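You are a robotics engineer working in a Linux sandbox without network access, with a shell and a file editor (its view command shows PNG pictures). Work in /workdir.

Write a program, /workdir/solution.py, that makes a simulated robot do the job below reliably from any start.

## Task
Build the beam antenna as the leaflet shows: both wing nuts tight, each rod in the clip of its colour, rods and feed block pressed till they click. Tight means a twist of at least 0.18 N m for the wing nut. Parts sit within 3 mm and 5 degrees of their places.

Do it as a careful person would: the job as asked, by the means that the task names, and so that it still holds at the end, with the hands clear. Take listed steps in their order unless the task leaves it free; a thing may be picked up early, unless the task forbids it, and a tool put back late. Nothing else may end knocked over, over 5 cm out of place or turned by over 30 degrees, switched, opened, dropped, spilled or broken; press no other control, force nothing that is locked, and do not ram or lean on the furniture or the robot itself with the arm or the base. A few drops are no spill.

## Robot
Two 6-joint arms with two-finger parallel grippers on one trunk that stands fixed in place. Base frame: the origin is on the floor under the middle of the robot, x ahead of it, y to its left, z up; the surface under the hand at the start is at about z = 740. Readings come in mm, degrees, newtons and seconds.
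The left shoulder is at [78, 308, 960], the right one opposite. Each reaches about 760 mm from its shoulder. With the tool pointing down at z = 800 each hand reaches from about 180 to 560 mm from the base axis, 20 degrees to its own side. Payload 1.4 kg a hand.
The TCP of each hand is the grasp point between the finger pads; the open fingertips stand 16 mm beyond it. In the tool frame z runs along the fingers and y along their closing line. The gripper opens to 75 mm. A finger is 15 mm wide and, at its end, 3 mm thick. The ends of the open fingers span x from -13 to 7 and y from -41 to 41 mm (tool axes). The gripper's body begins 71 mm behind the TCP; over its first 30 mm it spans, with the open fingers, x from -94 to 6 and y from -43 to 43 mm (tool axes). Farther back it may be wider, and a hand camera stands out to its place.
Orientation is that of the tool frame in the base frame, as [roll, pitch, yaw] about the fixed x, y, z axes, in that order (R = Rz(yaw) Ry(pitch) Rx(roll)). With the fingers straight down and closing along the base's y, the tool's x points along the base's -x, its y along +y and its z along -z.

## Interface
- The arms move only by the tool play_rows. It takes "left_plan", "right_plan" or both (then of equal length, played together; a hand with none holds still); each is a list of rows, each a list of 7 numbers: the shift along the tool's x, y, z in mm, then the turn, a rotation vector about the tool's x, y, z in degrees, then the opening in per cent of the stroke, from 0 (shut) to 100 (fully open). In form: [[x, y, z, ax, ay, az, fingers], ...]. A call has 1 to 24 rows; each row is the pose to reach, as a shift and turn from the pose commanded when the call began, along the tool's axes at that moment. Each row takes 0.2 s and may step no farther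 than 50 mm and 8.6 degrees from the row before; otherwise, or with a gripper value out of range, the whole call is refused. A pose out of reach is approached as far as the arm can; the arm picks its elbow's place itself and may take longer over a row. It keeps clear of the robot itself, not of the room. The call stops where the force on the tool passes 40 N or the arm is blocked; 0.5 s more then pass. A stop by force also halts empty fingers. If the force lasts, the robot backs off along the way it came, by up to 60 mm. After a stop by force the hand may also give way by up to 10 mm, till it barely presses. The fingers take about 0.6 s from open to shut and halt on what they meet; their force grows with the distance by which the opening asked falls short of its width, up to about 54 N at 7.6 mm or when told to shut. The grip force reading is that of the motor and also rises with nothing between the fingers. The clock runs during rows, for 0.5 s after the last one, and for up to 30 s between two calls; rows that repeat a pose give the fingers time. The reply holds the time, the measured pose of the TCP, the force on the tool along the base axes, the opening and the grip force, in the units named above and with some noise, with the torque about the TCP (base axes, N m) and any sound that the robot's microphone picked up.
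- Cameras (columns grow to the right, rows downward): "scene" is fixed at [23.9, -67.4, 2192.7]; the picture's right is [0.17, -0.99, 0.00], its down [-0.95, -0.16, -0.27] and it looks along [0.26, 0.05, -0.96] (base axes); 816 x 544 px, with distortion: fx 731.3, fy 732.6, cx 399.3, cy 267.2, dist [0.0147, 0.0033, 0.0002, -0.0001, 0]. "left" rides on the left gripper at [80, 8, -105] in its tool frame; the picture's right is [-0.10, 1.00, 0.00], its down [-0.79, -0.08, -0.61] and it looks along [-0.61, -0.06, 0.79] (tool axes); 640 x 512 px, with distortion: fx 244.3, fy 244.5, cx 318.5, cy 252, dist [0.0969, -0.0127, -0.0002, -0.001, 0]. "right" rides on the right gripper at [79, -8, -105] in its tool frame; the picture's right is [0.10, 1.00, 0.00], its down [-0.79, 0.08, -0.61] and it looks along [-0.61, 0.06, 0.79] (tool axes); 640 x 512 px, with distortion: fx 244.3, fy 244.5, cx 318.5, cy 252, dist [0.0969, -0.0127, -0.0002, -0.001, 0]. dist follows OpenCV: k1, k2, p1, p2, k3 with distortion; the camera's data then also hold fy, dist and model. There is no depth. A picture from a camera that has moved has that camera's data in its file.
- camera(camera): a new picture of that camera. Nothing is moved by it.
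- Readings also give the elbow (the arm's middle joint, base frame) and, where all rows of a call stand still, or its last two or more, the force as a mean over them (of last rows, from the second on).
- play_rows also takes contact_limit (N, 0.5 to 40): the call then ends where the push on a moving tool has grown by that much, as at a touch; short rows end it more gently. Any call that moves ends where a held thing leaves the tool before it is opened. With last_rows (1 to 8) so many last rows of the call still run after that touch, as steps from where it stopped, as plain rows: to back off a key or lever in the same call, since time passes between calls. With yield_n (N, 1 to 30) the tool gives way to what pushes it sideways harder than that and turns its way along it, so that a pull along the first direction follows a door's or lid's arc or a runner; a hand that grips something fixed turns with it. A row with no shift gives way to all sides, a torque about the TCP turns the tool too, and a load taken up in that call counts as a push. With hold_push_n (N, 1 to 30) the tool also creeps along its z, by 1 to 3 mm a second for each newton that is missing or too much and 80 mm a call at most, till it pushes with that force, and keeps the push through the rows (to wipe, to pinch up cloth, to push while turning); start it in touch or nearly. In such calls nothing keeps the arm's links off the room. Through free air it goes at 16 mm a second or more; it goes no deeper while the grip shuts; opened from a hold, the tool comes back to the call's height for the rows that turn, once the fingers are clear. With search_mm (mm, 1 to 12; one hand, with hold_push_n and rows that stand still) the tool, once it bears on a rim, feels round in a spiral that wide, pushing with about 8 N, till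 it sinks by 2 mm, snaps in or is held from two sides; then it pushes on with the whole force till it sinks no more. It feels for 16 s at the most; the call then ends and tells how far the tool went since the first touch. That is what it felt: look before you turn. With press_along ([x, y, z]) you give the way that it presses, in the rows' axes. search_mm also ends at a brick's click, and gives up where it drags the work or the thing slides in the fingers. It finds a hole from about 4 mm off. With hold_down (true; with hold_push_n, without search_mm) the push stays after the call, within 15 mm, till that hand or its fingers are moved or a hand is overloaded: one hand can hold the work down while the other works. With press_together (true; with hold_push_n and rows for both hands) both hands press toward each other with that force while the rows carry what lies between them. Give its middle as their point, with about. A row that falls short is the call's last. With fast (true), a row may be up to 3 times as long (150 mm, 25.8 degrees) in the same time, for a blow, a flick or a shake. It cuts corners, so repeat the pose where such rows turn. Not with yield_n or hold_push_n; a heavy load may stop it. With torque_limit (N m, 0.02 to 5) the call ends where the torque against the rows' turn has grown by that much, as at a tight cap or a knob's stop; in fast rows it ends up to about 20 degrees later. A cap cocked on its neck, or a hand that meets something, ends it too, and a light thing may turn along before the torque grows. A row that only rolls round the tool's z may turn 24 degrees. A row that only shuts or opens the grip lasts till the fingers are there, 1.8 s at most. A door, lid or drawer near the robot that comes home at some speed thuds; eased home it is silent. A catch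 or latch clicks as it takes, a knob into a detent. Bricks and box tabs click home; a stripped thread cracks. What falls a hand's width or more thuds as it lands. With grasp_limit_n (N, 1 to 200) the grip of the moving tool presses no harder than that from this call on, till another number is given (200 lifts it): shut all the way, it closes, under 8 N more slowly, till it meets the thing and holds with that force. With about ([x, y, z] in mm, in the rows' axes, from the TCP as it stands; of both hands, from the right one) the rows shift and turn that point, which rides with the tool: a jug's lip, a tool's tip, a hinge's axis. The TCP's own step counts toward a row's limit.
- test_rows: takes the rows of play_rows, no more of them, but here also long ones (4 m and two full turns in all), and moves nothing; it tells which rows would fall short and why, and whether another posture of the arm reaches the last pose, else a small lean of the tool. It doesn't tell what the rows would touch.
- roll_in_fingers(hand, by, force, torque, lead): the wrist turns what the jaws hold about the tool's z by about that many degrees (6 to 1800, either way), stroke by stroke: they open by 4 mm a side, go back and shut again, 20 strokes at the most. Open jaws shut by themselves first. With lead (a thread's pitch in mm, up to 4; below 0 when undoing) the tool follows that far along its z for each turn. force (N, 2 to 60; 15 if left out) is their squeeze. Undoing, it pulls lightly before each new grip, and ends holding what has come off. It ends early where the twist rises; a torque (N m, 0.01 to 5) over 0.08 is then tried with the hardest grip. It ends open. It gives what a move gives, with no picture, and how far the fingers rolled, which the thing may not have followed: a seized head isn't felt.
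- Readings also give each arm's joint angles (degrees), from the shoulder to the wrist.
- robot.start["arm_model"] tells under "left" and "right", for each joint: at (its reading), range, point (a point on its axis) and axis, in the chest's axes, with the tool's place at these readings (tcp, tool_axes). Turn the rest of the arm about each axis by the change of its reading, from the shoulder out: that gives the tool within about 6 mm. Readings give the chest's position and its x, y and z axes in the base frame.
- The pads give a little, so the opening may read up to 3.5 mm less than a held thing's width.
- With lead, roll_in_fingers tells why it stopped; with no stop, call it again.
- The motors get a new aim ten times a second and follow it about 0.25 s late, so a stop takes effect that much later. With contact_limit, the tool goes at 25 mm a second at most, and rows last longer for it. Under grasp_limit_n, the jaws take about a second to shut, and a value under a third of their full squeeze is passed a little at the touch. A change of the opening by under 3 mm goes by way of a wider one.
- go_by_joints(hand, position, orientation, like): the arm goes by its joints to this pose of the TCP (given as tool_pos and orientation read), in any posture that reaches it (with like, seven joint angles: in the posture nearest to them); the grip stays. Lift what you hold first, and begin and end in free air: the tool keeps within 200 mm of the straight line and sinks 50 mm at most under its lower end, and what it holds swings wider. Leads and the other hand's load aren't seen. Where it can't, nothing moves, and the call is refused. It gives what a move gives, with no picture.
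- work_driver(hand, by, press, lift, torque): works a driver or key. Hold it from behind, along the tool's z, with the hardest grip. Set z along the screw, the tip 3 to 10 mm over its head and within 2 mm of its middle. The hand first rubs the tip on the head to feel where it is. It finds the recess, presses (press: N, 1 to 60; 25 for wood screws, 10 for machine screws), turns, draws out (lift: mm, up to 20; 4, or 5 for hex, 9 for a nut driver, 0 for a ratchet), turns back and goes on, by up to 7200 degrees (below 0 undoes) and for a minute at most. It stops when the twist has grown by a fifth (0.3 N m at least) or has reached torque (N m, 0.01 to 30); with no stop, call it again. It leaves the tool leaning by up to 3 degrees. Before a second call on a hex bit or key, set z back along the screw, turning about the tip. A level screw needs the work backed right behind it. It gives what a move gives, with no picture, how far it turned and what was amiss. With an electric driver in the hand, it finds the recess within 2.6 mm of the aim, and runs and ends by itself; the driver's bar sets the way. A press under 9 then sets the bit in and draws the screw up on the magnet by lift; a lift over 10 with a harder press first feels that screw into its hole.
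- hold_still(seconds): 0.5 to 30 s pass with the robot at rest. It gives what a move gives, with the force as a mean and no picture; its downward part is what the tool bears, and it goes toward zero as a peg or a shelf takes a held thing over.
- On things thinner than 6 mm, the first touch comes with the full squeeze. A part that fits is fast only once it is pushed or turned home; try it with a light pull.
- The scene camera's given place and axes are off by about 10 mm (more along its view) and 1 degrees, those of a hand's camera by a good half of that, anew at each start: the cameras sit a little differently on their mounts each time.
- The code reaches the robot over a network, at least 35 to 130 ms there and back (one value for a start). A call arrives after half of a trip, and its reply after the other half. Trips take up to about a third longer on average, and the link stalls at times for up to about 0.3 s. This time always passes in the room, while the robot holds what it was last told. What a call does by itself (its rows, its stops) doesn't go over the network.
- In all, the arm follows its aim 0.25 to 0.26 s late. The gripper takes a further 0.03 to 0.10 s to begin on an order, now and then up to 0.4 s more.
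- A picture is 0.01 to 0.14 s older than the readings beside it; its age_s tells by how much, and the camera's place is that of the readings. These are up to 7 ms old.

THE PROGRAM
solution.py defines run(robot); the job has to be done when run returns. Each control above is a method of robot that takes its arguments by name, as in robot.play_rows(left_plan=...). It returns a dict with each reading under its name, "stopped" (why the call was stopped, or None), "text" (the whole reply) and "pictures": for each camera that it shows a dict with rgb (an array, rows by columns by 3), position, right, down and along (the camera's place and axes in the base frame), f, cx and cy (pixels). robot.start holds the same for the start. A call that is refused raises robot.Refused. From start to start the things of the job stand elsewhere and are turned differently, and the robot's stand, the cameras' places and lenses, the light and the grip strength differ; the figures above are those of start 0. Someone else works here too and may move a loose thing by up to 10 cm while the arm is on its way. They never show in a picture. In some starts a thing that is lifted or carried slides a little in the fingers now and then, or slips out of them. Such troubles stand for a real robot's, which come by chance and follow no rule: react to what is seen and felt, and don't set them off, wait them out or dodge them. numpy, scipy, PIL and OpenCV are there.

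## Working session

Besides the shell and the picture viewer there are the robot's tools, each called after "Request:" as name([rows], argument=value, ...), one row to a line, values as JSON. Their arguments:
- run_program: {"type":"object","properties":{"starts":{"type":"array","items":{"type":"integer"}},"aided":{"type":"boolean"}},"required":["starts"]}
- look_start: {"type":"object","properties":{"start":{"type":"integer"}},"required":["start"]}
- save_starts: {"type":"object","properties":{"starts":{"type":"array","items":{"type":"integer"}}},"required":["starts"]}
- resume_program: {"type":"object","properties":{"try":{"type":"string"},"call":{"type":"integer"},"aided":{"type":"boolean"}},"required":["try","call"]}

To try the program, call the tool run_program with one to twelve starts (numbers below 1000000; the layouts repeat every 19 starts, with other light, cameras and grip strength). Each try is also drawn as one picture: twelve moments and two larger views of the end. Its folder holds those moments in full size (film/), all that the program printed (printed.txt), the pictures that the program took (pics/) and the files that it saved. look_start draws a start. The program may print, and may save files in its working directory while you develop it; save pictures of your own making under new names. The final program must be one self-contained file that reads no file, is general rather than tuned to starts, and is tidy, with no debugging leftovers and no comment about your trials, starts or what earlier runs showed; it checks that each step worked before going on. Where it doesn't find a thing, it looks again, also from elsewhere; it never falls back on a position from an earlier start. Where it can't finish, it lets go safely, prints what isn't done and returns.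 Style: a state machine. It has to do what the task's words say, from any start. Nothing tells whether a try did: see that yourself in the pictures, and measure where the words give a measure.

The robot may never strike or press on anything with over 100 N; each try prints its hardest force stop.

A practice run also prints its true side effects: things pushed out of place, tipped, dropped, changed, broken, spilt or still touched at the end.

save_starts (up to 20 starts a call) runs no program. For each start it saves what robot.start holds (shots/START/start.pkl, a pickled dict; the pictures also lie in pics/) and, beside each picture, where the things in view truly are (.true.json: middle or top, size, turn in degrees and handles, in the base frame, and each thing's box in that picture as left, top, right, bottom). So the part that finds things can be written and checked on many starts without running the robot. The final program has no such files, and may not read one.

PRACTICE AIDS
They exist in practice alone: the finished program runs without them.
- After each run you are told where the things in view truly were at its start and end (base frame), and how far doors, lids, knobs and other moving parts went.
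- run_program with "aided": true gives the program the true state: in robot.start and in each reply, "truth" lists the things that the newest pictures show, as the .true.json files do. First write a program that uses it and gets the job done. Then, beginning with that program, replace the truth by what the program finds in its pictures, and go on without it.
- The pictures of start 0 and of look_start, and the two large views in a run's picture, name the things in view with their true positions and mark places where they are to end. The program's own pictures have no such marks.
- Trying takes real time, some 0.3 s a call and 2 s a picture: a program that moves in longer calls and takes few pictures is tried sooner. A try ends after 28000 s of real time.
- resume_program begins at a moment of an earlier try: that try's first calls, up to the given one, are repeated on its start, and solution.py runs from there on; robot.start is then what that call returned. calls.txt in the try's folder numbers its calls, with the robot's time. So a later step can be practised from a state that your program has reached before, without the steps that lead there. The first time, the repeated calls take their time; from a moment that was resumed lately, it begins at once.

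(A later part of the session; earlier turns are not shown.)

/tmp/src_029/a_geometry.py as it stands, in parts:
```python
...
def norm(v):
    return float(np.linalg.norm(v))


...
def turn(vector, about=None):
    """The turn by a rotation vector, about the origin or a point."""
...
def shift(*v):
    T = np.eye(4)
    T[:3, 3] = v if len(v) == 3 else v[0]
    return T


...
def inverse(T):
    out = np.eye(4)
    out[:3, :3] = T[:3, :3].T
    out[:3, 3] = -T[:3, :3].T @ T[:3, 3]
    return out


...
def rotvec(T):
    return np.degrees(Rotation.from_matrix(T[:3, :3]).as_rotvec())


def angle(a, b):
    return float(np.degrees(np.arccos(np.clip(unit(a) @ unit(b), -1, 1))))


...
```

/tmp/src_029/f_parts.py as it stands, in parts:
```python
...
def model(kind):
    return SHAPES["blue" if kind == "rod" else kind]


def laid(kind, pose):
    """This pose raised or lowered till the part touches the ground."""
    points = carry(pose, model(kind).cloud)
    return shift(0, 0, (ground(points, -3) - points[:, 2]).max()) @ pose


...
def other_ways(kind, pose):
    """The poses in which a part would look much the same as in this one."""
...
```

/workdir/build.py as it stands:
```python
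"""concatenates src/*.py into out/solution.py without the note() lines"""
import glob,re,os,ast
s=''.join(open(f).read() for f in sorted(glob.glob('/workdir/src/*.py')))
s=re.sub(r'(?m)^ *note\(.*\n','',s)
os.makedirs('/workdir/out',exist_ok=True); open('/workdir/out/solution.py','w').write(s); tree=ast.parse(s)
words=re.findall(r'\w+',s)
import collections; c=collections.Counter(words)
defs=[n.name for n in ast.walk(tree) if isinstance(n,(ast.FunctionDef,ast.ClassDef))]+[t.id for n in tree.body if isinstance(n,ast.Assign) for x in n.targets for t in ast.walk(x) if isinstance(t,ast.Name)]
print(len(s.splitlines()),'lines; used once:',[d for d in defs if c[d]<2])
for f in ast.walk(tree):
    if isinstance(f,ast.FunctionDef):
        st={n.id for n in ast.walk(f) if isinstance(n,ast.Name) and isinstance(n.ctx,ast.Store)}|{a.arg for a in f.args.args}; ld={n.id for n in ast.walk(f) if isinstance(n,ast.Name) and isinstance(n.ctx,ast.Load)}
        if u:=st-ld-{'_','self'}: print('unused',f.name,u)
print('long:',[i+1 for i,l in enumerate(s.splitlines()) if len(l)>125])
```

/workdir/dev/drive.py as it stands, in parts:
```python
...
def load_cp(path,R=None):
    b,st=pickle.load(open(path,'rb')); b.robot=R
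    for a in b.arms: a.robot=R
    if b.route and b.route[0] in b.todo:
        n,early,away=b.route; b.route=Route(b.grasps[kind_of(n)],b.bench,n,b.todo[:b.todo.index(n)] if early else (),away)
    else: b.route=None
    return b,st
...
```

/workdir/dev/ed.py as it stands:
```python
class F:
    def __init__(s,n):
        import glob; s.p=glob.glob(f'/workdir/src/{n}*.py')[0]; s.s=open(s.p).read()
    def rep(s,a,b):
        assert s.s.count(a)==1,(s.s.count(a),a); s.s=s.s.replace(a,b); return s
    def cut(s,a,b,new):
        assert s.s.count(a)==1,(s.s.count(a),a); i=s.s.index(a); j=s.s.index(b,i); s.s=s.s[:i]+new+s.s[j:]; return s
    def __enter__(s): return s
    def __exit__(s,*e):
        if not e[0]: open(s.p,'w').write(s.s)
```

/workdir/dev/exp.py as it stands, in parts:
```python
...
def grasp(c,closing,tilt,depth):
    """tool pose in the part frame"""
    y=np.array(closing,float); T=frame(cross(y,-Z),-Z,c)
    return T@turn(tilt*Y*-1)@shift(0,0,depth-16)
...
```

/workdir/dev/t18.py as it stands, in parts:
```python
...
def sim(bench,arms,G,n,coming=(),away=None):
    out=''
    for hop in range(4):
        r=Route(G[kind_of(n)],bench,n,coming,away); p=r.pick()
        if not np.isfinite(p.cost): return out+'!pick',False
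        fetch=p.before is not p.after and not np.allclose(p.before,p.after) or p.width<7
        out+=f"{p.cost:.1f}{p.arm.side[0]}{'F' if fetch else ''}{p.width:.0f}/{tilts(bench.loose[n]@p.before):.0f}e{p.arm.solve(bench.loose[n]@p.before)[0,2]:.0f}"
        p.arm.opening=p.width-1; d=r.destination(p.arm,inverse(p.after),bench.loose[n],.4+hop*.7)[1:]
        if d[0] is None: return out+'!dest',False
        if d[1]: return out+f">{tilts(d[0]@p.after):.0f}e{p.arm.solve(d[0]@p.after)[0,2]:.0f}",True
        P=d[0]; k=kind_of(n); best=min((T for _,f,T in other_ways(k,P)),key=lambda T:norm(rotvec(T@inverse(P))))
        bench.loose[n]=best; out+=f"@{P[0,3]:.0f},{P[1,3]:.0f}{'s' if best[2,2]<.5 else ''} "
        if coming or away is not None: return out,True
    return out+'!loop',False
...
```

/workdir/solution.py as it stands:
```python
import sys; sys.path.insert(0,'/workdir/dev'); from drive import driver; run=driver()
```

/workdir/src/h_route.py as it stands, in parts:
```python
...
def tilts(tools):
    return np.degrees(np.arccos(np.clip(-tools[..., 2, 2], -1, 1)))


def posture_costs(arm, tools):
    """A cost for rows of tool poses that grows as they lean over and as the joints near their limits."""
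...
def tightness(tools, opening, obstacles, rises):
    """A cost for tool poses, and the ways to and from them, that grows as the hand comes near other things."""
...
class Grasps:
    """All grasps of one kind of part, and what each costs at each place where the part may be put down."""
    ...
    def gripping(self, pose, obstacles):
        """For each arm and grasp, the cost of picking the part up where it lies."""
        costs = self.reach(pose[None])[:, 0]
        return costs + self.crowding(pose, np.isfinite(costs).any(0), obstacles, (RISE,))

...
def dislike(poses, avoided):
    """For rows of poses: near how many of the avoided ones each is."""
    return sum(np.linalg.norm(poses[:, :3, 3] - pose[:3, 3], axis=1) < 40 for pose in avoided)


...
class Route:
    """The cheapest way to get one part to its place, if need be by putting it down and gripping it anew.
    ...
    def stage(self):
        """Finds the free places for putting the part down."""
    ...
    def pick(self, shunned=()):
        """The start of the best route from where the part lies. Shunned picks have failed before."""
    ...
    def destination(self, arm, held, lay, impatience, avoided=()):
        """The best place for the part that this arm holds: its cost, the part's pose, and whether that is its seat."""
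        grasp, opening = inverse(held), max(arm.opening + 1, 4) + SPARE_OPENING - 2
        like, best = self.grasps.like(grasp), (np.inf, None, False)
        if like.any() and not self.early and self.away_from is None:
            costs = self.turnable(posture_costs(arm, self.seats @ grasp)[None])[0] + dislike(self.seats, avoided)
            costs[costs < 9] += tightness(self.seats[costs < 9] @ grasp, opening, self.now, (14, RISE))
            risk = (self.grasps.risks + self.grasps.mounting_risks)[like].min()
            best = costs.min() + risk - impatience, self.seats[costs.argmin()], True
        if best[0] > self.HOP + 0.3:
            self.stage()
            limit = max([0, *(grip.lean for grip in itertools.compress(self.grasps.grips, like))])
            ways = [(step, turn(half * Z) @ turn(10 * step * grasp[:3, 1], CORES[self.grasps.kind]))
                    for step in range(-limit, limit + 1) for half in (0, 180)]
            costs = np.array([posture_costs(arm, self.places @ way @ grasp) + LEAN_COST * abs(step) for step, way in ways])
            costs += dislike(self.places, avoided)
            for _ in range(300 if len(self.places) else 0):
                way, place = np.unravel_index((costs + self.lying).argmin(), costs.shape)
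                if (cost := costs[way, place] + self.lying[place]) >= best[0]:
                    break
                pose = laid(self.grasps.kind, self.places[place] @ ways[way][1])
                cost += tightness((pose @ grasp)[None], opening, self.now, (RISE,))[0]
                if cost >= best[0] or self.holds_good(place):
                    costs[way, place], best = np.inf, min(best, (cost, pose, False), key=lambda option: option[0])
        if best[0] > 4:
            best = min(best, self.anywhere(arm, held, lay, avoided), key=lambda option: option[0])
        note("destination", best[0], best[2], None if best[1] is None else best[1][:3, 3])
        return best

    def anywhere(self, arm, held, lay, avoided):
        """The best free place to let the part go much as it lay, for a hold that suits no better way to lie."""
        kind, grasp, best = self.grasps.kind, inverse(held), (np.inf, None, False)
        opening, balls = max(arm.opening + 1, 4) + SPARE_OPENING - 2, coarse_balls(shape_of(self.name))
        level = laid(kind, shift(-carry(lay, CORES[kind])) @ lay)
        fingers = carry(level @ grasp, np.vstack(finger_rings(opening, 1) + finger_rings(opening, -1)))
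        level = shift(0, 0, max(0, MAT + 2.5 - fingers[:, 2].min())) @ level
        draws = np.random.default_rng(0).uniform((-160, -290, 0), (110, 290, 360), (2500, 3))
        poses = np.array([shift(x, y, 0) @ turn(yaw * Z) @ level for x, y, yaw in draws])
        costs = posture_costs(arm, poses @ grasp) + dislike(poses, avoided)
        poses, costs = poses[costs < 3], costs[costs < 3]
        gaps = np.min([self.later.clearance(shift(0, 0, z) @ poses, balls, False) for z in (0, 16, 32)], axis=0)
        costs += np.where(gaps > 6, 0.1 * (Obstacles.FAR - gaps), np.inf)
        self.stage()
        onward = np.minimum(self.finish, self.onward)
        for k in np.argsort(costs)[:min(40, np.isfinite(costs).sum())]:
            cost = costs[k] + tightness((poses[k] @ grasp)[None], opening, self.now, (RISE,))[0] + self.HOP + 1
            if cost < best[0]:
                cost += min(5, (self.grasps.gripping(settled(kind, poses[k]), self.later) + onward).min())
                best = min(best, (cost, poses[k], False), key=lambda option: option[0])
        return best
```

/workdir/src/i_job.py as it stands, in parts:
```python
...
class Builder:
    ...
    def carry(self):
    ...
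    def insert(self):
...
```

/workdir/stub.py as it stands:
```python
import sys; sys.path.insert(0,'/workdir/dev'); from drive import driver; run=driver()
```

```bash
cd /workdir && grep -v " look " runs/029_start54/log.txt | cut -c1-170 | sed -n '1,75p'; echo ...; grep -E "==|TROUBLE|LOST" runs/029_start54/log.txt | awk '{print $3,$4,$5}' | uniq -c | tail -5; grep -c "destination inf" runs/029_start54/log.txt;  grep -E "seen bracket" runs/029_start54/log.txt
```

```text
[0 0] == LOCATE None cpu 1
[2 5.9] == SURVEY None cpu 4
[27 49.4]    seen brown 0.84 0.15 [166.6  320.06 751.12] 1.24
[27 49.4]    seen red 0.81 0.31 [  10.63 -338.12  767.05] 0.21
[27 49.4]    seen yellow 0.81 0.26 [-167.96 -334.8   763.87] 1.27
[27 49.4]    seen green 0.79 0.11 [ 10.56 338.12 766.82] 0.38
[27 49.4]    seen bracket 0.79 0.32 [-178.96  -55.87  757.69] 0.11
[27 49.4]    seen feed 0.79 0.33 [ -99.   -301.    767.36] 1.02
[27 49.4]    seen blue 0.79 0.22 [ -27.61 -339.01  763.35] 1.81
[27 49.4]    seen black 0.77 0.33 [-59.95 337.98 767.13] 1.14
[27 49.4]    seen orange 0.75 0.33 [-72.85 131.08 763.42] 0.54
[27 49.4]    seen white 0.72 0.35 [-111.91 -241.98  768.02] 0.14
[27 49.4]    seen nut 1 0.7 0.37 [ -47.14 -196.02  761.61] 0.61
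[27 49.4]    seen nut 2 0.68 0.35 [ 84.89  81.85 760.95] 1.53
[27 49.4] == SEEK  cpu 28
[27 49.4] == CHOOSE  cpu 28
[27 49.4]    plan nut 2 3.09 right 2.6 16.0 True 40.89
[27 49.4] == PICK nut 2 cpu 28
[30 74.4]    follow nut 2 0.71 0.71 [-0.44  0.07 -0.07  0.01 -0.01 -0.28] [-1.4   0.11 -0.02  0.06  0.18 -0.33]
[32 78.0]    at grasp [-0.07 -0.43  0.21  0.11  0.21  0.04] [-2.5 -1.1  0.4]
[34 79.6]    grip 2.1 0.0 0.0 [ 0.74  4.09  0.22  4.86 -1.46 10.64] [0. 0. 0. 0. 0. 0.]
[34 79.6]    lift out 1 [ 0.  0. 26.]
[35 81.7] == CARRY nut 2 cpu 28
[36 81.7]    load 0.56 0.53 2.1 [ 0.57 -0.51  0.22  0.58 -0.02 -0.77] [-0.15 -0.37  2.01  0.04 -2.18 -0.15]
[36 81.7]    destination 1.73 False [-172.99  194.23  752.  ]
[37 86.5] == PUT_DOWN nut 2 cpu 30
[38 86.5]    load 0.64 0.66 2.1 [ 0.33  0.14 -0.12 -0.05  0.55  0.68] [ 1.39  0.06 -1.75  0.01  1.55  0.06]
[40 89.9]    put [-1.16 -0.16  0.18  0.2   0.35  0.09] [-0.1  0.   1.6]
[43 93.2]    follow nut 2 0.75 0.74 [ 0.97 -0.24  0.05  0.05 -0.01 -0.16] [ 1.42 -0.35 -0.03  0.48 -0.3  -0.22]
[43 93.2] == CHOOSE  cpu 30
[43 93.2]    plan brown 3.01 left 6 16.0 True 40.0
[43 93.2] == PICK brown cpu 31
[47 105.4]    follow brown 0.76 0.74 [-0.35  0.35 -0.26 -0.11  0.03  0.3 ] [ 0.06  0.57 -0.62 -0.23 -0.48  0.21]
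[50 110.1]    at grasp [ 0.28  0.04 -0.07  0.05 -0.01  0.18] [-2.2  0.4  0.2]
[52 111.7]    grip 4.6 0.75 0.76 [ 0.25  0.03 -0.07 -2.23 -0.37  2.6 ] [ 0.61  0.56 -0.58  0.22 -0.49  0.19]
[52 111.7]    lift out 1 [ 0.  0. 26.]
[53 113.8] == CARRY brown cpu 31
[54 113.8]    load 0.78 0.81 4.6 [-0.14 -0.09  0.18  0.17 -0.09 -0.  ] [-0.47 -0.14  0.79  0.22 -0.43 -0.04]
[54 113.8]    destination 1.94 False [-170.68   55.11  752.  ]
[55 120.4] == PUT_DOWN brown cpu 33
[56 120.4]    load 0.78 0.79 4.6 [-0.12 -0.05  0.18  0.28 -0.07 -0.02] [-0.49 -0.07  0.78  0.25 -0.43  0.  ]
[58 123.8]    put [-0.06 -0.04 -0.63  0.01  0.09  0.02] [-1.1  0.8 -0.3]
[61 127.3]    follow brown 0.76 0.75 [-3.42  0.15 -0.14 -0.07  0.09  0.21] [-3.24 -0.03 -0.52 -0.18  0.38 -0.03]
[61 127.3] == CHOOSE  cpu 34
[61 127.3]    plan bracket 0.7 left 18.5 30.5 False 40.0
[61 127.3] == PICK bracket cpu 34
[65 136.1]    follow bracket 0.7 0.73 [-0.16  0.09  0.09 -0.22  0.15  0.09] [-0.22  0.43  0.33 -0.69  0.24  0.17]
[68 140.4]    at grasp [ 0.33 -0.55 -0.46  0.13 -0.28  0.32] [-1.7  2.6  0.7]
[70 142.0]    grip 17.0 0.72 0.72 [ 0.03  0.24  0.36 -0.32  0.12  0.02] [ 0.16  0.62  0.25 -0.14 -0.06  0.17]
[70 142.0]    lift out 1 [ 0.  0. 26.]
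[71 144.1] == CARRY bracket cpu 35
[72 144.1]    load 0.72 0.72 17.0 [-0.01  0.   -0.12 -0.08 -0.16 -0.04] [ 0.18 -0.   -0.51 -0.1  -0.32 -0.01]
[72 144.1]    destination -0.08 True [  0.91 188.59 785.65]
[73 146.8]    TROUBLE the left arm stopped: stopped in row 9 (left hand): the held thing left the tool; the commanded pose is now the measured one
[73 146.8] == RECOVER bracket cpu 35
[75 150.0]    LOST bracket [-92.44  33.63 836.36]
[75 150.0] == SEEK  cpu 35
[81 164.2]    seen bracket 0.7 0.22 [-163.54  -35.12  756.42] 170.17
[81 164.2] == SEEK  cpu 36
[81 164.2] == CHOOSE  cpu 36
[81 164.2]    plan bracket 3.31 right 35.8 48.0 False 1.21
[81 164.2] == PICK bracket cpu 38
[84 173.2]    follow bracket 0.86 0.87 [ 0.43  0.25 -0.2  -0.08  0.1  -0.32] [ 0.65  0.27 -0.97  0.35 -0.85 -0.29]
[90 181.2]    at grasp [ 0.03 -0.4   0.53  0.28  0.24 -0.01] [ 1.9 -0.1 -1.2]
[92 182.8]    grip 35.7 0.81 0.83 [ 0.1   0.23 -0.33 -1.82  0.05  5.16] [ 0.25 -0.02 -0.64  0.15 -0.62  0.07]
[92 182.8]    lift out 1 [ 0.  0. 26.]
[93 184.9] == CARRY bracket cpu 38
[94 184.9]    load 0.82 0.83 35.7 [-0.04  0.03  0.21 -0.08 -0.1  -0.07] [-0.25  0.07  0.77 -0.07 -0.54 -0.11]
[94 184.9]    destination inf True [  0.01 189.03 785.69]
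[95 187.2] == PUT_DOWN bracket cpu 38
[96 187.2]    load 0.8 0.82 35.7 [-0.04  0.01  0.17 -0.13 -0.13 -0.03] [-0.23  0.05  0.65 -0.11 -0.56 -0.01]
[98 190.5]    put [-1.49 -4.72 -0.71 -1.01  0.48 -0.04] [-0.1 -0.7  4. ]
[101 193.9]    follow bracket 0.55 0.77 [-1.03 -0.59 -0.06 -0.03 -0.02 -0.27] [-0.68 -0.55 -1.8   0.12  3.79 -0.24]
[101 193.9] == CHOOSE  cpu 39
[101 193.9]    plan bracket 3.2 right 35.8 44.0 False 0.62
...
      1 TROUBLE the right
      1 == RECOVER red
      1 TROUBLE the right
      1 == FINISH red
      1 TROUBLE the right
5
[27 49.4]    seen bracket 0.79 0.32 [-178.96  -55.87  757.69] 0.11
[81 164.2]    seen bracket 0.7 0.22 [-163.54  -35.12  756.42] 170.17
[181 297.1]    seen bracket 0.75 0.21 [-165.37  -56.45  761.86] 14.85
```

```bash
cd /workdir && cat > /tmp/e4.py <<'EOF'
import sys; sys.path.insert(0,'/workdir/dev')
from ed import F
with F('h_route') as f:
    f.rep("35.8, 1.7, ANY, 0.2, 0.2, 2)]}","35.8, 1.7, ANY, 0.2, 0.2, 7)]}")
    f.rep("        for step in (-2, -1, 1, 2):\n","        for step in range(-limits.max(), limits.max() + 1):\n")
    f.rep('given that it may be let go leaning a little."""','given that it may be let go leaning, and then falls flat."""')
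    f.cut("def settled(kind, pose):","def upcoming",'''def tipping(kind, leaning, flat):
    """The level shift that a part gains as it tips, over its lowest corner, from a leaning pose to a flat one."""
    corner = model(kind).hull[carry(leaning, model(kind).hull)[:, 2].argmin()]
    return (carry(leaning, corner) - carry(flat, corner)) * [1, 1, 0]


def settled(kind, pose):
    """How a part will most likely lie once it is let go at this pose."""
    flat = min((way for _, _, way in other_ways(kind, pose)), key=lambda way: norm(rotvec(way @ inverse(pose))))
    return laid(kind, shift(tipping(kind, pose, flat)) @ flat)


''')
    f.rep('''            ways = [(step, turn(half * Z) @ turn(10 * step * grasp[:3, 1], CORES[self.grasps.kind]))
                    for step in range(-limit, limit + 1) for half in (0, 180)]
            costs = np.array([posture_costs(arm, self.places @ way @ grasp) + LEAN_COST * abs(step) for step, way in ways])
''','''            ways = [(step, turn(half * Z), turn(10 * step * grasp[:3, 1], CORES[kind]))
                    for step in range(-limit, limit + 1) for half in (0, 180)]
            costs = np.array([posture_costs(arm, self.places @ half @ lean @ grasp) + LEAN_COST * abs(step)
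                              for step, half, lean in ways])
''')
    f.rep('''                pose = laid(self.grasps.kind, self.places[place] @ ways[way][1])
''','''                flat, lean = self.places[place] @ ways[way][1], ways[way][2]
                pose = laid(kind, shift(-tipping(kind, flat @ lean, flat)) @ flat @ lean)
''')
    f.rep('''        grasp, opening = inverse(held), max(arm.opening + 1, 4) + SPARE_OPENING - 2
''','''        kind, grasp, opening = self.grasps.kind, inverse(held), max(arm.opening + 1, 4) + SPARE_OPENING - 2
''')
EOF
python /tmp/e4.py; cat > dev/t34.py <<'EOF'
from drive import *
from t18 import sim
b,st=load_cp('/workdir/runs/029_start54/cp/81.pkl'); 
for g in b.grasps.values(): g.__init__(g.kind,b.arms)
print(b.bench.loose['bracket'].round(2)); t=time.time()
print(sim(b.bench,b.arms,b.grasps,'bracket'),time.time()-t)
b,st=load_cp('/workdir/runs/029_start54/cp/81.pkl'); 
for g in b.grasps.values(): g.__init__(g.kind,b.arms)
r=Route(b.grasps['bracket'],b.bench,'bracket'); p=r.pick(); p.arm.opening=35
d=r.destination(p.arm,inverse(p.after),b.bench.loose['bracket'],.4); print(d[0],d[1].round(2),angle(d[1][:3,2],Z),tilts(d[1]@p.after),settled('bracket',d[1]).round(1))
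EOF
cd dev && python t34.py
```

```text
[[  -0.96    0.22    0.17 -164.5 ]
 [   0.22    0.98   -0.02  -35.03]
 [  -0.17    0.02   -0.99  761.96]
 [   0.      0.      0.      1.  ]]
('3.3rF36/1e92@-94,-107s 2.8rF36/5e68@-94,-106s 2.8rF36/0e82@-80,-44s 2.8rF36/0e70@-75,-81s !loop', False) 8.139212131500244
7.089436691042528 [[  -0.8     0.58    0.15  -94.04]
 [   0.58    0.81   -0.08 -106.59]
 [  -0.17    0.02   -0.99  764.54]
 [   0.      0.      0.      1.  ]] 170.17131355967467 1.724433533318928 [[  -0.8    0.6    0.2  -94.4]
 [   0.6    0.8   -0.1 -106. ]
 [  -0.2    0.    -1.   765.4]
 [   0.     0.     0.     1. ]]
```

```bash
cd /workdir && cat > dev/t34.py <<'EOF'
from drive import *
b,st=load_cp('/workdir/runs/029_start54/cp/81.pkl'); 
for g in b.grasps.values(): g.__init__(g.kind,b.arms)
g=b.grasps['bracket']
for P in (b.bench.loose['bracket'], laid('bracket',shift(-94,-107,0)@RESTS['bracket'][2]), laid('bracket',shift(-94,-107,0)@turn(90*Z)@RESTS['bracket'][2])):
    b.bench.loose['bracket']=P
    r=Route(g,b.bench,'bracket'); start=g.gripping(P,r.now); r.stage()
    tot=start+r.onward
    for a in range(2):
        print(a,[(int(g.angles[k]),k//36,round(float(start[a,k]),1),round(float(r.onward[a,k]),1)) for k in range(144) if np.isfinite(start[a,k])])
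print(g.risks.reshape(4,36))
EOF
cd dev && python t34.py
```

```text
0 []
1 [(-170, 2, 3.1, inf)]
0 []
1 [(-170, 3, 0.4, inf), (-160, 3, 0.5, inf), (-150, 3, 0.7, inf), (-140, 3, 0.8, inf), (-130, 3, 1.0, inf), (-120, 3, 1.2, 4.9)]
0 []
1 [(150, 2, 2.7, inf), (160, 2, 1.1, inf), (170, 2, 0.8, inf), (-180, 2, 0.6, inf), (-170, 2, 0.5, inf), (-160, 2, 0.5, inf), (-150, 2, 0.6, inf), (-140, 2, 0.8, inf), (160, 3, 0.9, inf), (170, 3, 0.7, inf), (-180, 3, 0.6, inf), (-170, 3, 0.4, inf), (-160, 3, 0.5, inf), (-150, 3, 0.7, inf), (-140, 3, 0.8, inf), (-130, 3, 1.0, inf)]
[[0.  0.  0.  0.  0.  0.  inf inf inf inf inf inf inf inf inf inf inf inf inf inf inf inf inf inf inf inf inf inf inf inf inf 0.  0.  0.  0.  0. ]
 [0.  0.  0.  0.  0.  0.  inf inf inf inf inf inf inf inf inf inf inf inf inf inf inf inf inf inf inf inf inf inf inf inf inf 0.  0.  0.  0.  0. ]
 [0.2 0.2 0.2 0.2 0.2 0.2 0.2 0.2 0.2 0.2 0.2 0.2 0.2 0.2 0.2 0.2 0.2 0.2 0.2 0.2 0.2 0.2 0.2 0.2 0.2 0.2 0.2 0.2 0.2 0.2 0.2 0.2 0.2 0.2 0.2 0.2]
 [0.2 0.2 0.2 0.2 0.2 0.2 0.2 0.2 0.2 0.2 0.2 0.2 0.2 0.2 0.2 0.2 0.2 0.2 0.2 0.2 0.2 0.2 0.2 0.2 0.2 0.2 0.2 0.2 0.2 0.2 0.2 0.2 0.2 0.2 0.2 0.2]]
```

```bash
cd /workdir && cat > /tmp/e5.py <<'EOF'
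import sys; sys.path.insert(0,'/workdir/dev')
from ed import F
with F('f_parts') as f:
    f.rep("for down in (-Z, Y, (0.22, 0, 0.97))]}","for down in (-Z, (0.22, 0, 0.97), Y)]}")
with F('h_route') as f:
    f.rep('''            places = np.array([shift(x, y, 0) @ turn(yaw * Z) @ rests[k % 3 == 0 and self.kind != "bracket"]
                               for k, (x, y, yaw) in enumerate(draws)])
''','''            places = np.array([shift(x, y, 0) @ turn(yaw * Z) @ rests[k % 3 == 0] for k, (x, y, yaw) in enumerate(draws)])
''')
    f.rep("4 * (start[arm, k] > 1.6 or best.cost > 6)","4 * (start.min() > 1.5 or best.cost > 12)")
EOF
python /tmp/e5.py; cat > dev/t34.py <<'EOF'
from drive import *
from t18 import sim
rng=np.random.default_rng(0)
for k in range(8):
    b,st=load_cp('/workdir/runs/029_start54/cp/81.pkl'); 
    if k==0: G={kk:Grasps(kk,b.arms) for kk in RESTS}; arms=b.arms
    if k: b.bench.loose['bracket']=laid('bracket',shift(rng.uniform(-110,-50) if k%2 else rng.uniform(60,110),rng.uniform(-100,250),0)@turn(rng.uniform(0,360)*Z)@RESTS['bracket'][1+(k>5)])
    t=time.time(); print(b.bench.loose['bracket'][:3,3].round(0),sim(b.bench,arms,G,'bracket'),round(time.time()-t))
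EOF
cd dev && python t34.py
```

```text
[-164.  -35.  762.] ('3.3rF36/1e92@-94,-107s 2.8rF36/5e68@-94,-106s 2.8rF36/0e82@-80,-44s 2.8rF36/0e70@-75,-81s !loop', False) 15
[-72.  -6. 765.] ('2.9rF36/11e73@-78,-44s 2.8rF36/3e65@-78,-44s 2.8rF36/1e62@-71,-127s 2.8rF36/0e74@-79,-46s !loop', False) 13
[ 61. 185. 765.] ('3.8lF36/40e54@-135,258s 11.2l36/3e78@-139,241s 9.0r36/47e52@-179,331 0.4l18/30e134>30e60', True) 8
[-74. 155. 765.] ('5.4lF36/5e43@-111,224s 2.8lF36/2e60@-140,276s 2.8lF36/2e80@-156,270s 2.8lF36/0e89@-108,257s !loop', False) 11
[107. 186. 764.] ('5.3lF36/44e37@-139,242s 11.2l36/3e87@-157,239s 11.2l36/3e78@-110,268s 11.2l36/3e71@-139,241s !loop', False) 10
[-59. -88. 765.] ('2.8rF36/1e69@-79,-46s 2.8rF36/2e83@-79,-46s 2.8rF36/1e76@-75,-71s 2.8rF36/1e77@-88,-118s !loop', False) 13
[ 69. 202. 770.] ('!pick', False) 0
[-92.  48. 770.] ('2.3l18/50e87@-173,289 0.4l18/30e118>30e60', True) 1
```

```bash
cd /workdir && cat > /tmp/e6.py <<'EOF'
import sys; sys.path.insert(0,'/workdir/dev')
from ed import F
with F('h_route') as f:
    f.rep("35.8, 1.7, ANY, 0.2, 0.2, 7)]}","35.8, 1.7, ANY, 0.2, 0.2, 8)]}")
    f.cut('''            ways = [(step, turn(half * Z), turn(10''','''                cost += tightness((pose @ grasp)[None], opening, self.now, (RISE,))[0]''','''            steps, halves = np.array(list(itertools.product(range(-limit, limit + 1), (0, 180)))).T
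            poses = np.array([tipped(kind, self.places @ turn(half * Z), turn(10 * step * grasp[:3, 1]))
                              for step, half in zip(steps, halves)])
            costs = np.array([posture_costs(arm, some @ grasp) for some in poses])
            costs += LEAN_COST * abs(steps[:, None]) + dislike(self.places, avoided)
            for _ in range(300 if len(self.places) else 0):
                way, place = np.unravel_index((costs + self.lying).argmin(), costs.shape)
                if (cost := costs[way, place] + self.lying[place]) >= best[0]:
                    break
                pose = poses[way, place]
''')
    f.cut("def tipping(kind","def upcoming",'''def tipped(kind, flats, lean):
    """For rows of poses of a part that lies flat: the poses with this lean from which it would fall into them."""
    hull, poses = model(kind).hull, flats @ lean
    corners = hull[(poses[:, 2, :3] @ hull.T).argmin(1)]
    poses[:, :2, 3] += np.einsum("nij,nj->ni", (flats - poses)[:, :2, :3], corners)
    poses[:, 2, 3] = MAT - (poses[:, 2, :3] * corners).sum(1)
    return poses


def settled(kind, pose):
    """How a part will most likely lie once it is let go at this pose."""
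    flat = min((way for _, _, way in other_ways(kind, pose)), key=lambda way: norm(rotvec(way @ inverse(pose))))
    start = tipped(kind, flat[None], turn(rotvec(inverse(flat) @ pose)))[0]
    return laid(kind, shift(pose[:3, 3] - start[:3, 3]) @ flat)


''')
EOF
python /tmp/e6.py; cd dev && python t34.py
```

```text
[-164.  -35.  762.] ('3.3rF36/1e92@-94,-107s 8.2r36/3e80@-65,-80s 8.2r36/3e69@-79,-46s 8.1r36/3e86@-79,-46s !loop', False) 10
[-72.  -6. 765.] ('6.7r36/47e124@-141,265 0.4l18/30e96>30e60', True) 2
[ 61. 185. 765.] ('9.7l36/37e51@-186,234 0.4l18/30e128>30e60', True) 2
[-74. 155. 765.] ('5.4lF36/5e43@-111,224s 8.5l36/3e63@-111,225s 8.5l36/3e65@-141,242s 8.4l36/7e61@-115,254s !loop', False) 7
[107. 186. 764.] ('5.3lF36/44e37@-151,290 0.4l18/30e124>30e60', True) 1
[-59. -88. 765.] ('8.1r36/3e80@-79,-46s 8.1r36/3e83@-79,-46s 8.1r36/3e79@-79,-46s 8.1r36/3e75@-79,-46s !loop', False) 11
[ 69. 202. 770.] ('!pick', False) 0
[-92.  48. 770.] ('2.3l18/50e87@-173,289 0.4l18/30e118>30e60', True) 1
```

```bash
cd /workdir && cat > /tmp/e7.py <<'EOF'
import sys; sys.path.insert(0,'/workdir/dev')
from ed import F
with F('h_route') as f:
    f.rep('''    flat = min((way for _, _, way in other_ways(kind, pose)), key=lambda way: norm(rotvec(way @ inverse(pose))))
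''','''    ways = [way @ turn(half * Z) for _, _, way in other_ways(kind, pose) for half in (0, 180)]
    flat = min(ways, key=lambda way: norm(rotvec(way @ inverse(pose))))
''')
EOF
python /tmp/e7.py; cd dev && sed -i 's/best=min((T for _,f,T in other_ways(k,P)),key=lambda T:norm(rotvec(T@inverse(P))))/best=settled(k,P)/' t18.py && python t34.py
```

```text
[-164.  -35.  762.] ('3.3rF36/1e92@-94,-107s 8.2r36/3e80@-65,-80s 8.2r36/3e69@-79,-46s 8.1r36/3e86@-79,-46s !loop', False) 11
[-72.  -6. 765.] ('6.7r36/47e124@-141,265 0.4l18/30e106>30e60', True) 2
[ 61. 185. 765.] ('9.7l36/37e51@-186,234 0.4l18/30e131>30e60', True) 2
[-74. 155. 765.] ('5.4lF36/5e43@-111,224s 8.5l36/3e63@-111,225s 8.5l36/3e65@-141,242s 8.4l36/7e61@-115,254s !loop', False) 8
[107. 186. 764.] ('5.3lF36/44e37@-151,290 0.4l18/30e129>30e60', True) 2
[-59. -88. 765.] ('8.1r36/3e80@-79,-46s 8.1r36/3e83@-79,-46s 8.1r36/3e79@-79,-46s 8.1r36/3e75@-79,-46s !loop', False) 12
[ 69. 202. 770.] ('!pick', False) 0
[-92.  48. 770.] ('2.3l18/50e87@-173,289 0.4l18/30e118>30e60', True) 1
```

```bash
cd /workdir && sed -i 's/cost += min(5, (self.grasps.gripping(settled/cost += min(15, (self.grasps.gripping(settled/' src/h_route.py && cd dev && python t34.py
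```

```text
[-164.  -35.  762.] ('3.3rF36/1e92@-97,-90s 6.2r36/37e83@-138,292 0.4l18/30e118>30e60', True) 5
[-72.  -6. 765.] ('6.7r36/47e124@-141,265 0.4l18/30e106>30e60', True) 2
[ 61. 185. 765.] ('9.7l36/37e51@-186,234 0.4l18/30e131>30e60', True) 2
[-74. 155. 765.] ('5.4lF36/5e43@-127,264s 6.4l36/47e102@-184,241 0.4l18/30e131>30e60', True) 3
[107. 186. 764.] ('5.3lF36/44e37@-151,290 0.4l18/30e129>30e60', True) 1
[-59. -88. 765.] ('8.1r36/3e80@-97,-90s 6.2r36/37e83@-138,292 0.4l18/30e118>30e60', True) 4
[ 69. 202. 770.] ('!pick', False) 0
[-92.  48. 770.] ('2.3l18/50e87@-173,289 0.4l18/30e118>30e60', True) 1
```

```bash
cd /workdir && cat > /tmp/e8.py <<'EOF'
import sys; sys.path.insert(0,'/workdir/dev')
from ed import F
with F('h_route') as f:
    f.rep('''    "bracket": [(X, (0, 0, 9), 18.5, (11, 14), 18, 0), (Y, (0, 0, 6), 35.8, (9, 14), 20, 0.1)]}''',
'''    "bracket": [(X, (0, 0, 9), 18.5, (11, 14), 18, 0), (Y, (0, 0, 6), 35.8, (9, 14), 20, 0.1),
                *((Z, (x, y, 2.1), 4.2, (7, 13), 25, 0.5) for x in (-22, 22) for y in (-9, 9))]}''')
EOF
python /tmp/e8.py; cd dev; python t34.py | tail -2; (timeout 500 python t18.py 0 1 2 3 4 5 6 7 8 9 > /tmp/a.txt 2>&1 &) ; timeout 500 python t18.py 10 11 12 13 14 15 16 17 18 > /tmp/b.txt 2>&1; sleep 8; cat /tmp/a.txt /tmp/b.txt | cut -c1-330; cd ..; python build.py
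```

```text
[ 69. 202. 770.] ('3.4lF4/41e60@-148,285s 0.8l18/50e117>40e79', True) 1
[-92.  48. 770.] ('2.3l18/50e87@-173,289 0.4l18/30e118>30e60', True) 0
0 6 yellow:1.9r28/30e74>30e94 green:1.1l20/10e61@-116,16 0.0r20/0e85>0e74
1 9 [brown:inf>inf 3.1lF6/44e54@-74,-43 ] black:1.6l20/0e75@-173,194 0.6r20/30e97>30e52 red:2.7r28/51e101>40e56 orange:1.2l20/0e105@-173,194 0.2r20/20e81>20e70 green:1.6l20/10e49@-173,194 0.2r20/20e81>20e75 blue:2.0r28/20e119>20e51
2 12 [orange:3.6>3.6 3.8lF6/30e49@-133,10s ] nut 1:1.6r32/20e69@-173,194 0.2l32/20e101>20e61 brown:2.2l28/20e69@-173,194 0.4r20/10e91>10e67 orange:2.4r28/50e122>40e70 yellow:2.3r28/30e47>30e74
3 8 nut 1:1.4r32/20e128@-153,66 0.0l32/0e83>0e84 white:1.2r20/40e44>40e101 [blue:0.0>inf 1.0r20/0e116@42,-259 ] green:1.0l20/10e76@-116,16 0.0r20/0e98>0e78
4 9 [nut 1:inf>inf 4.1lF3/34e46@-66,47 ] [green:0.0>inf 1.2l20/0e70@-177,63 ] brown:1.6l20/50e46>50e81 [blue:0.0>inf 1.2r20/0e65@-154,-72 ] orange:2.0l28/0e100@-173,194 0.4r20/30e67>30e74 yellow:2.6r28/40e51>40e54
5 9 nut 1:1.0r32/0e59@-175,-84 0.0l32/0e70>0e79 black:1.7l28/20e61>20e88 feed:1.1r20/10e141@-175,-84 0.0l20/10e88>10e72 green:1.0l20/0e94@-154,-72 0.0r20/0e109>0e68
6 15 red:5.4r28/21e50@-155,-310s 2.5l28/50e123@-154,-72 0.0l20/10e118>10e72 orange:5.8l28/31e97@-136,-176s 2.5r28/50e111@-156,-266 0.0l20/10e77>10e66
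7 11 black:4.1l28/2e99@-133,10s 2.5r28/50e134@-95,-24 0.0l20/10e72>10e75 brown:4.8l28/22e65@-166,-82s 3.0r28/40e139>50e96 yellow:1.9r28/30e72>30e94 green:1.0l20/0e93@-165,14 0.0r20/0e102>0e74
8 8 nut 2:2.1l12/30e81>30e97 white:2.3r28/10e131@-68,-51 0.0r20/10e112>10e71 red:1.9r28/30e65>30e94 green:2.4r28/51e63>40e81 blue:4.0r28/1e91@-135,-255s 2.4r28/50e141>40e70
10 17 [nut 1:inf>inf 4.3rF9/16e112@-60,-28s ] white:4.7r28/32e52@-136,-111s 2.5l28/50e127@-62,-62 0.0l20/10e65>10e75 feed:1.2r30/10e69@-146,80 0.0l20/10e120>10e72 brown:4.6l28/2e130@-135,-18s 2.9l28/50e142@-87,268 0.4l20/10e123>10e65 yellow:4.7r28/19e126@-165,-89s 2.3r28/50e146>40e100
11 5 yellow:1.4r20/50e48>50e139 green:1.1l20/10e60@-116,16 0.0r20/0e98>0e78
12 10 [nut 2:3.5>3.5 3.0lF3/32e59@-125,225 ] black:2.8l28/40e64>40e67 green:1.6l20/10e106@-173,194 0.0r20/10e76>10e77
13 8 [brown:0.7>inf 2.7l20/40e54@-105,233 ] nut 2:1.8r32/40e60@-175,-84 0.2l32/20e94>20e70 white:1.3r20/0e105@-175,-94 0.2l20/20e83>20e61 yellow:2.4r28/30e57@-156,-266 0.4r20/30e132>30e63 green:2.1l28/10e59@-154,-72 0.4r20/30e86>30e74
14 8 [feed:0.5>2.2 2.5r20/50e62@-64,-17 ] brown:3.0l28/40e59@-74,-43 0.7r20/40e97>40e71 red:0.8r20/30e48>30e64 [blue:0.6>2.0 2.4r28/40e67@-156,-266 ]
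15 11 [yellow:inf>inf 2.6rF6/19e75@-142,-72s ] nut 1:1.1l32/40e46>40e115 nut 2:3.3l32/0e129@-47,64s 1.3l32/40e85>50e122 brown:2.2l28/40e71>40e64 yellow:2.3r28/50e150>40e81 green:2.5l28/49e120@-143,-1 0.0r20/10e95>10e72
16 9 [nut 2:inf>inf 3.2rF3/42e59@-125,225 ] [brown:inf>inf 3.1lF6/39e51@-175,303 ] [orange:0.1>inf 1.3l20/10e57@-153,206 ] black:1.7l20/10e69@-154,67 0.6r20/30e118>30e52 green:1.6l20/10e49@-173,194 0.2r20/20e81>20e75
17 9 [brown:0.8>inf 2.8r20/50e49@-94,-58 ] [feed:0.8>inf 2.3l20/40e64@-75,201 ] red:1.9r28/30e71>30e75 green:1.4l20/30e63@-173,-48 0.0r20/10e126>10e77 blue:2.8r28/50e53@-156,-266 0.0r20/10e124>10e76
18 9 nut 1:2.2r12/12e131@-146,80 0.2l32/20e88>20e65 [green:1.0>inf 3.1l28/40e58@-177,63 ] white:2.4r28/30e68@-166,-82 0.4l20/30e81>30e59 orange:1.4l20/0e119@-173,194 0.4r20/30e67>30e74
2675 lines; used once: ['put_down', 'start_nut', 'tighten', 'inspect', 'recover']
long: [1031, 1204, 2139, 2188, 2397]
```

```bash
cd /workdir && cp stub.py solution.py
du -sh runs; df -h /workdir | tail -1
```

```text
9.7G	runs
/dev/vda        252G   12G   70G  15% /
```

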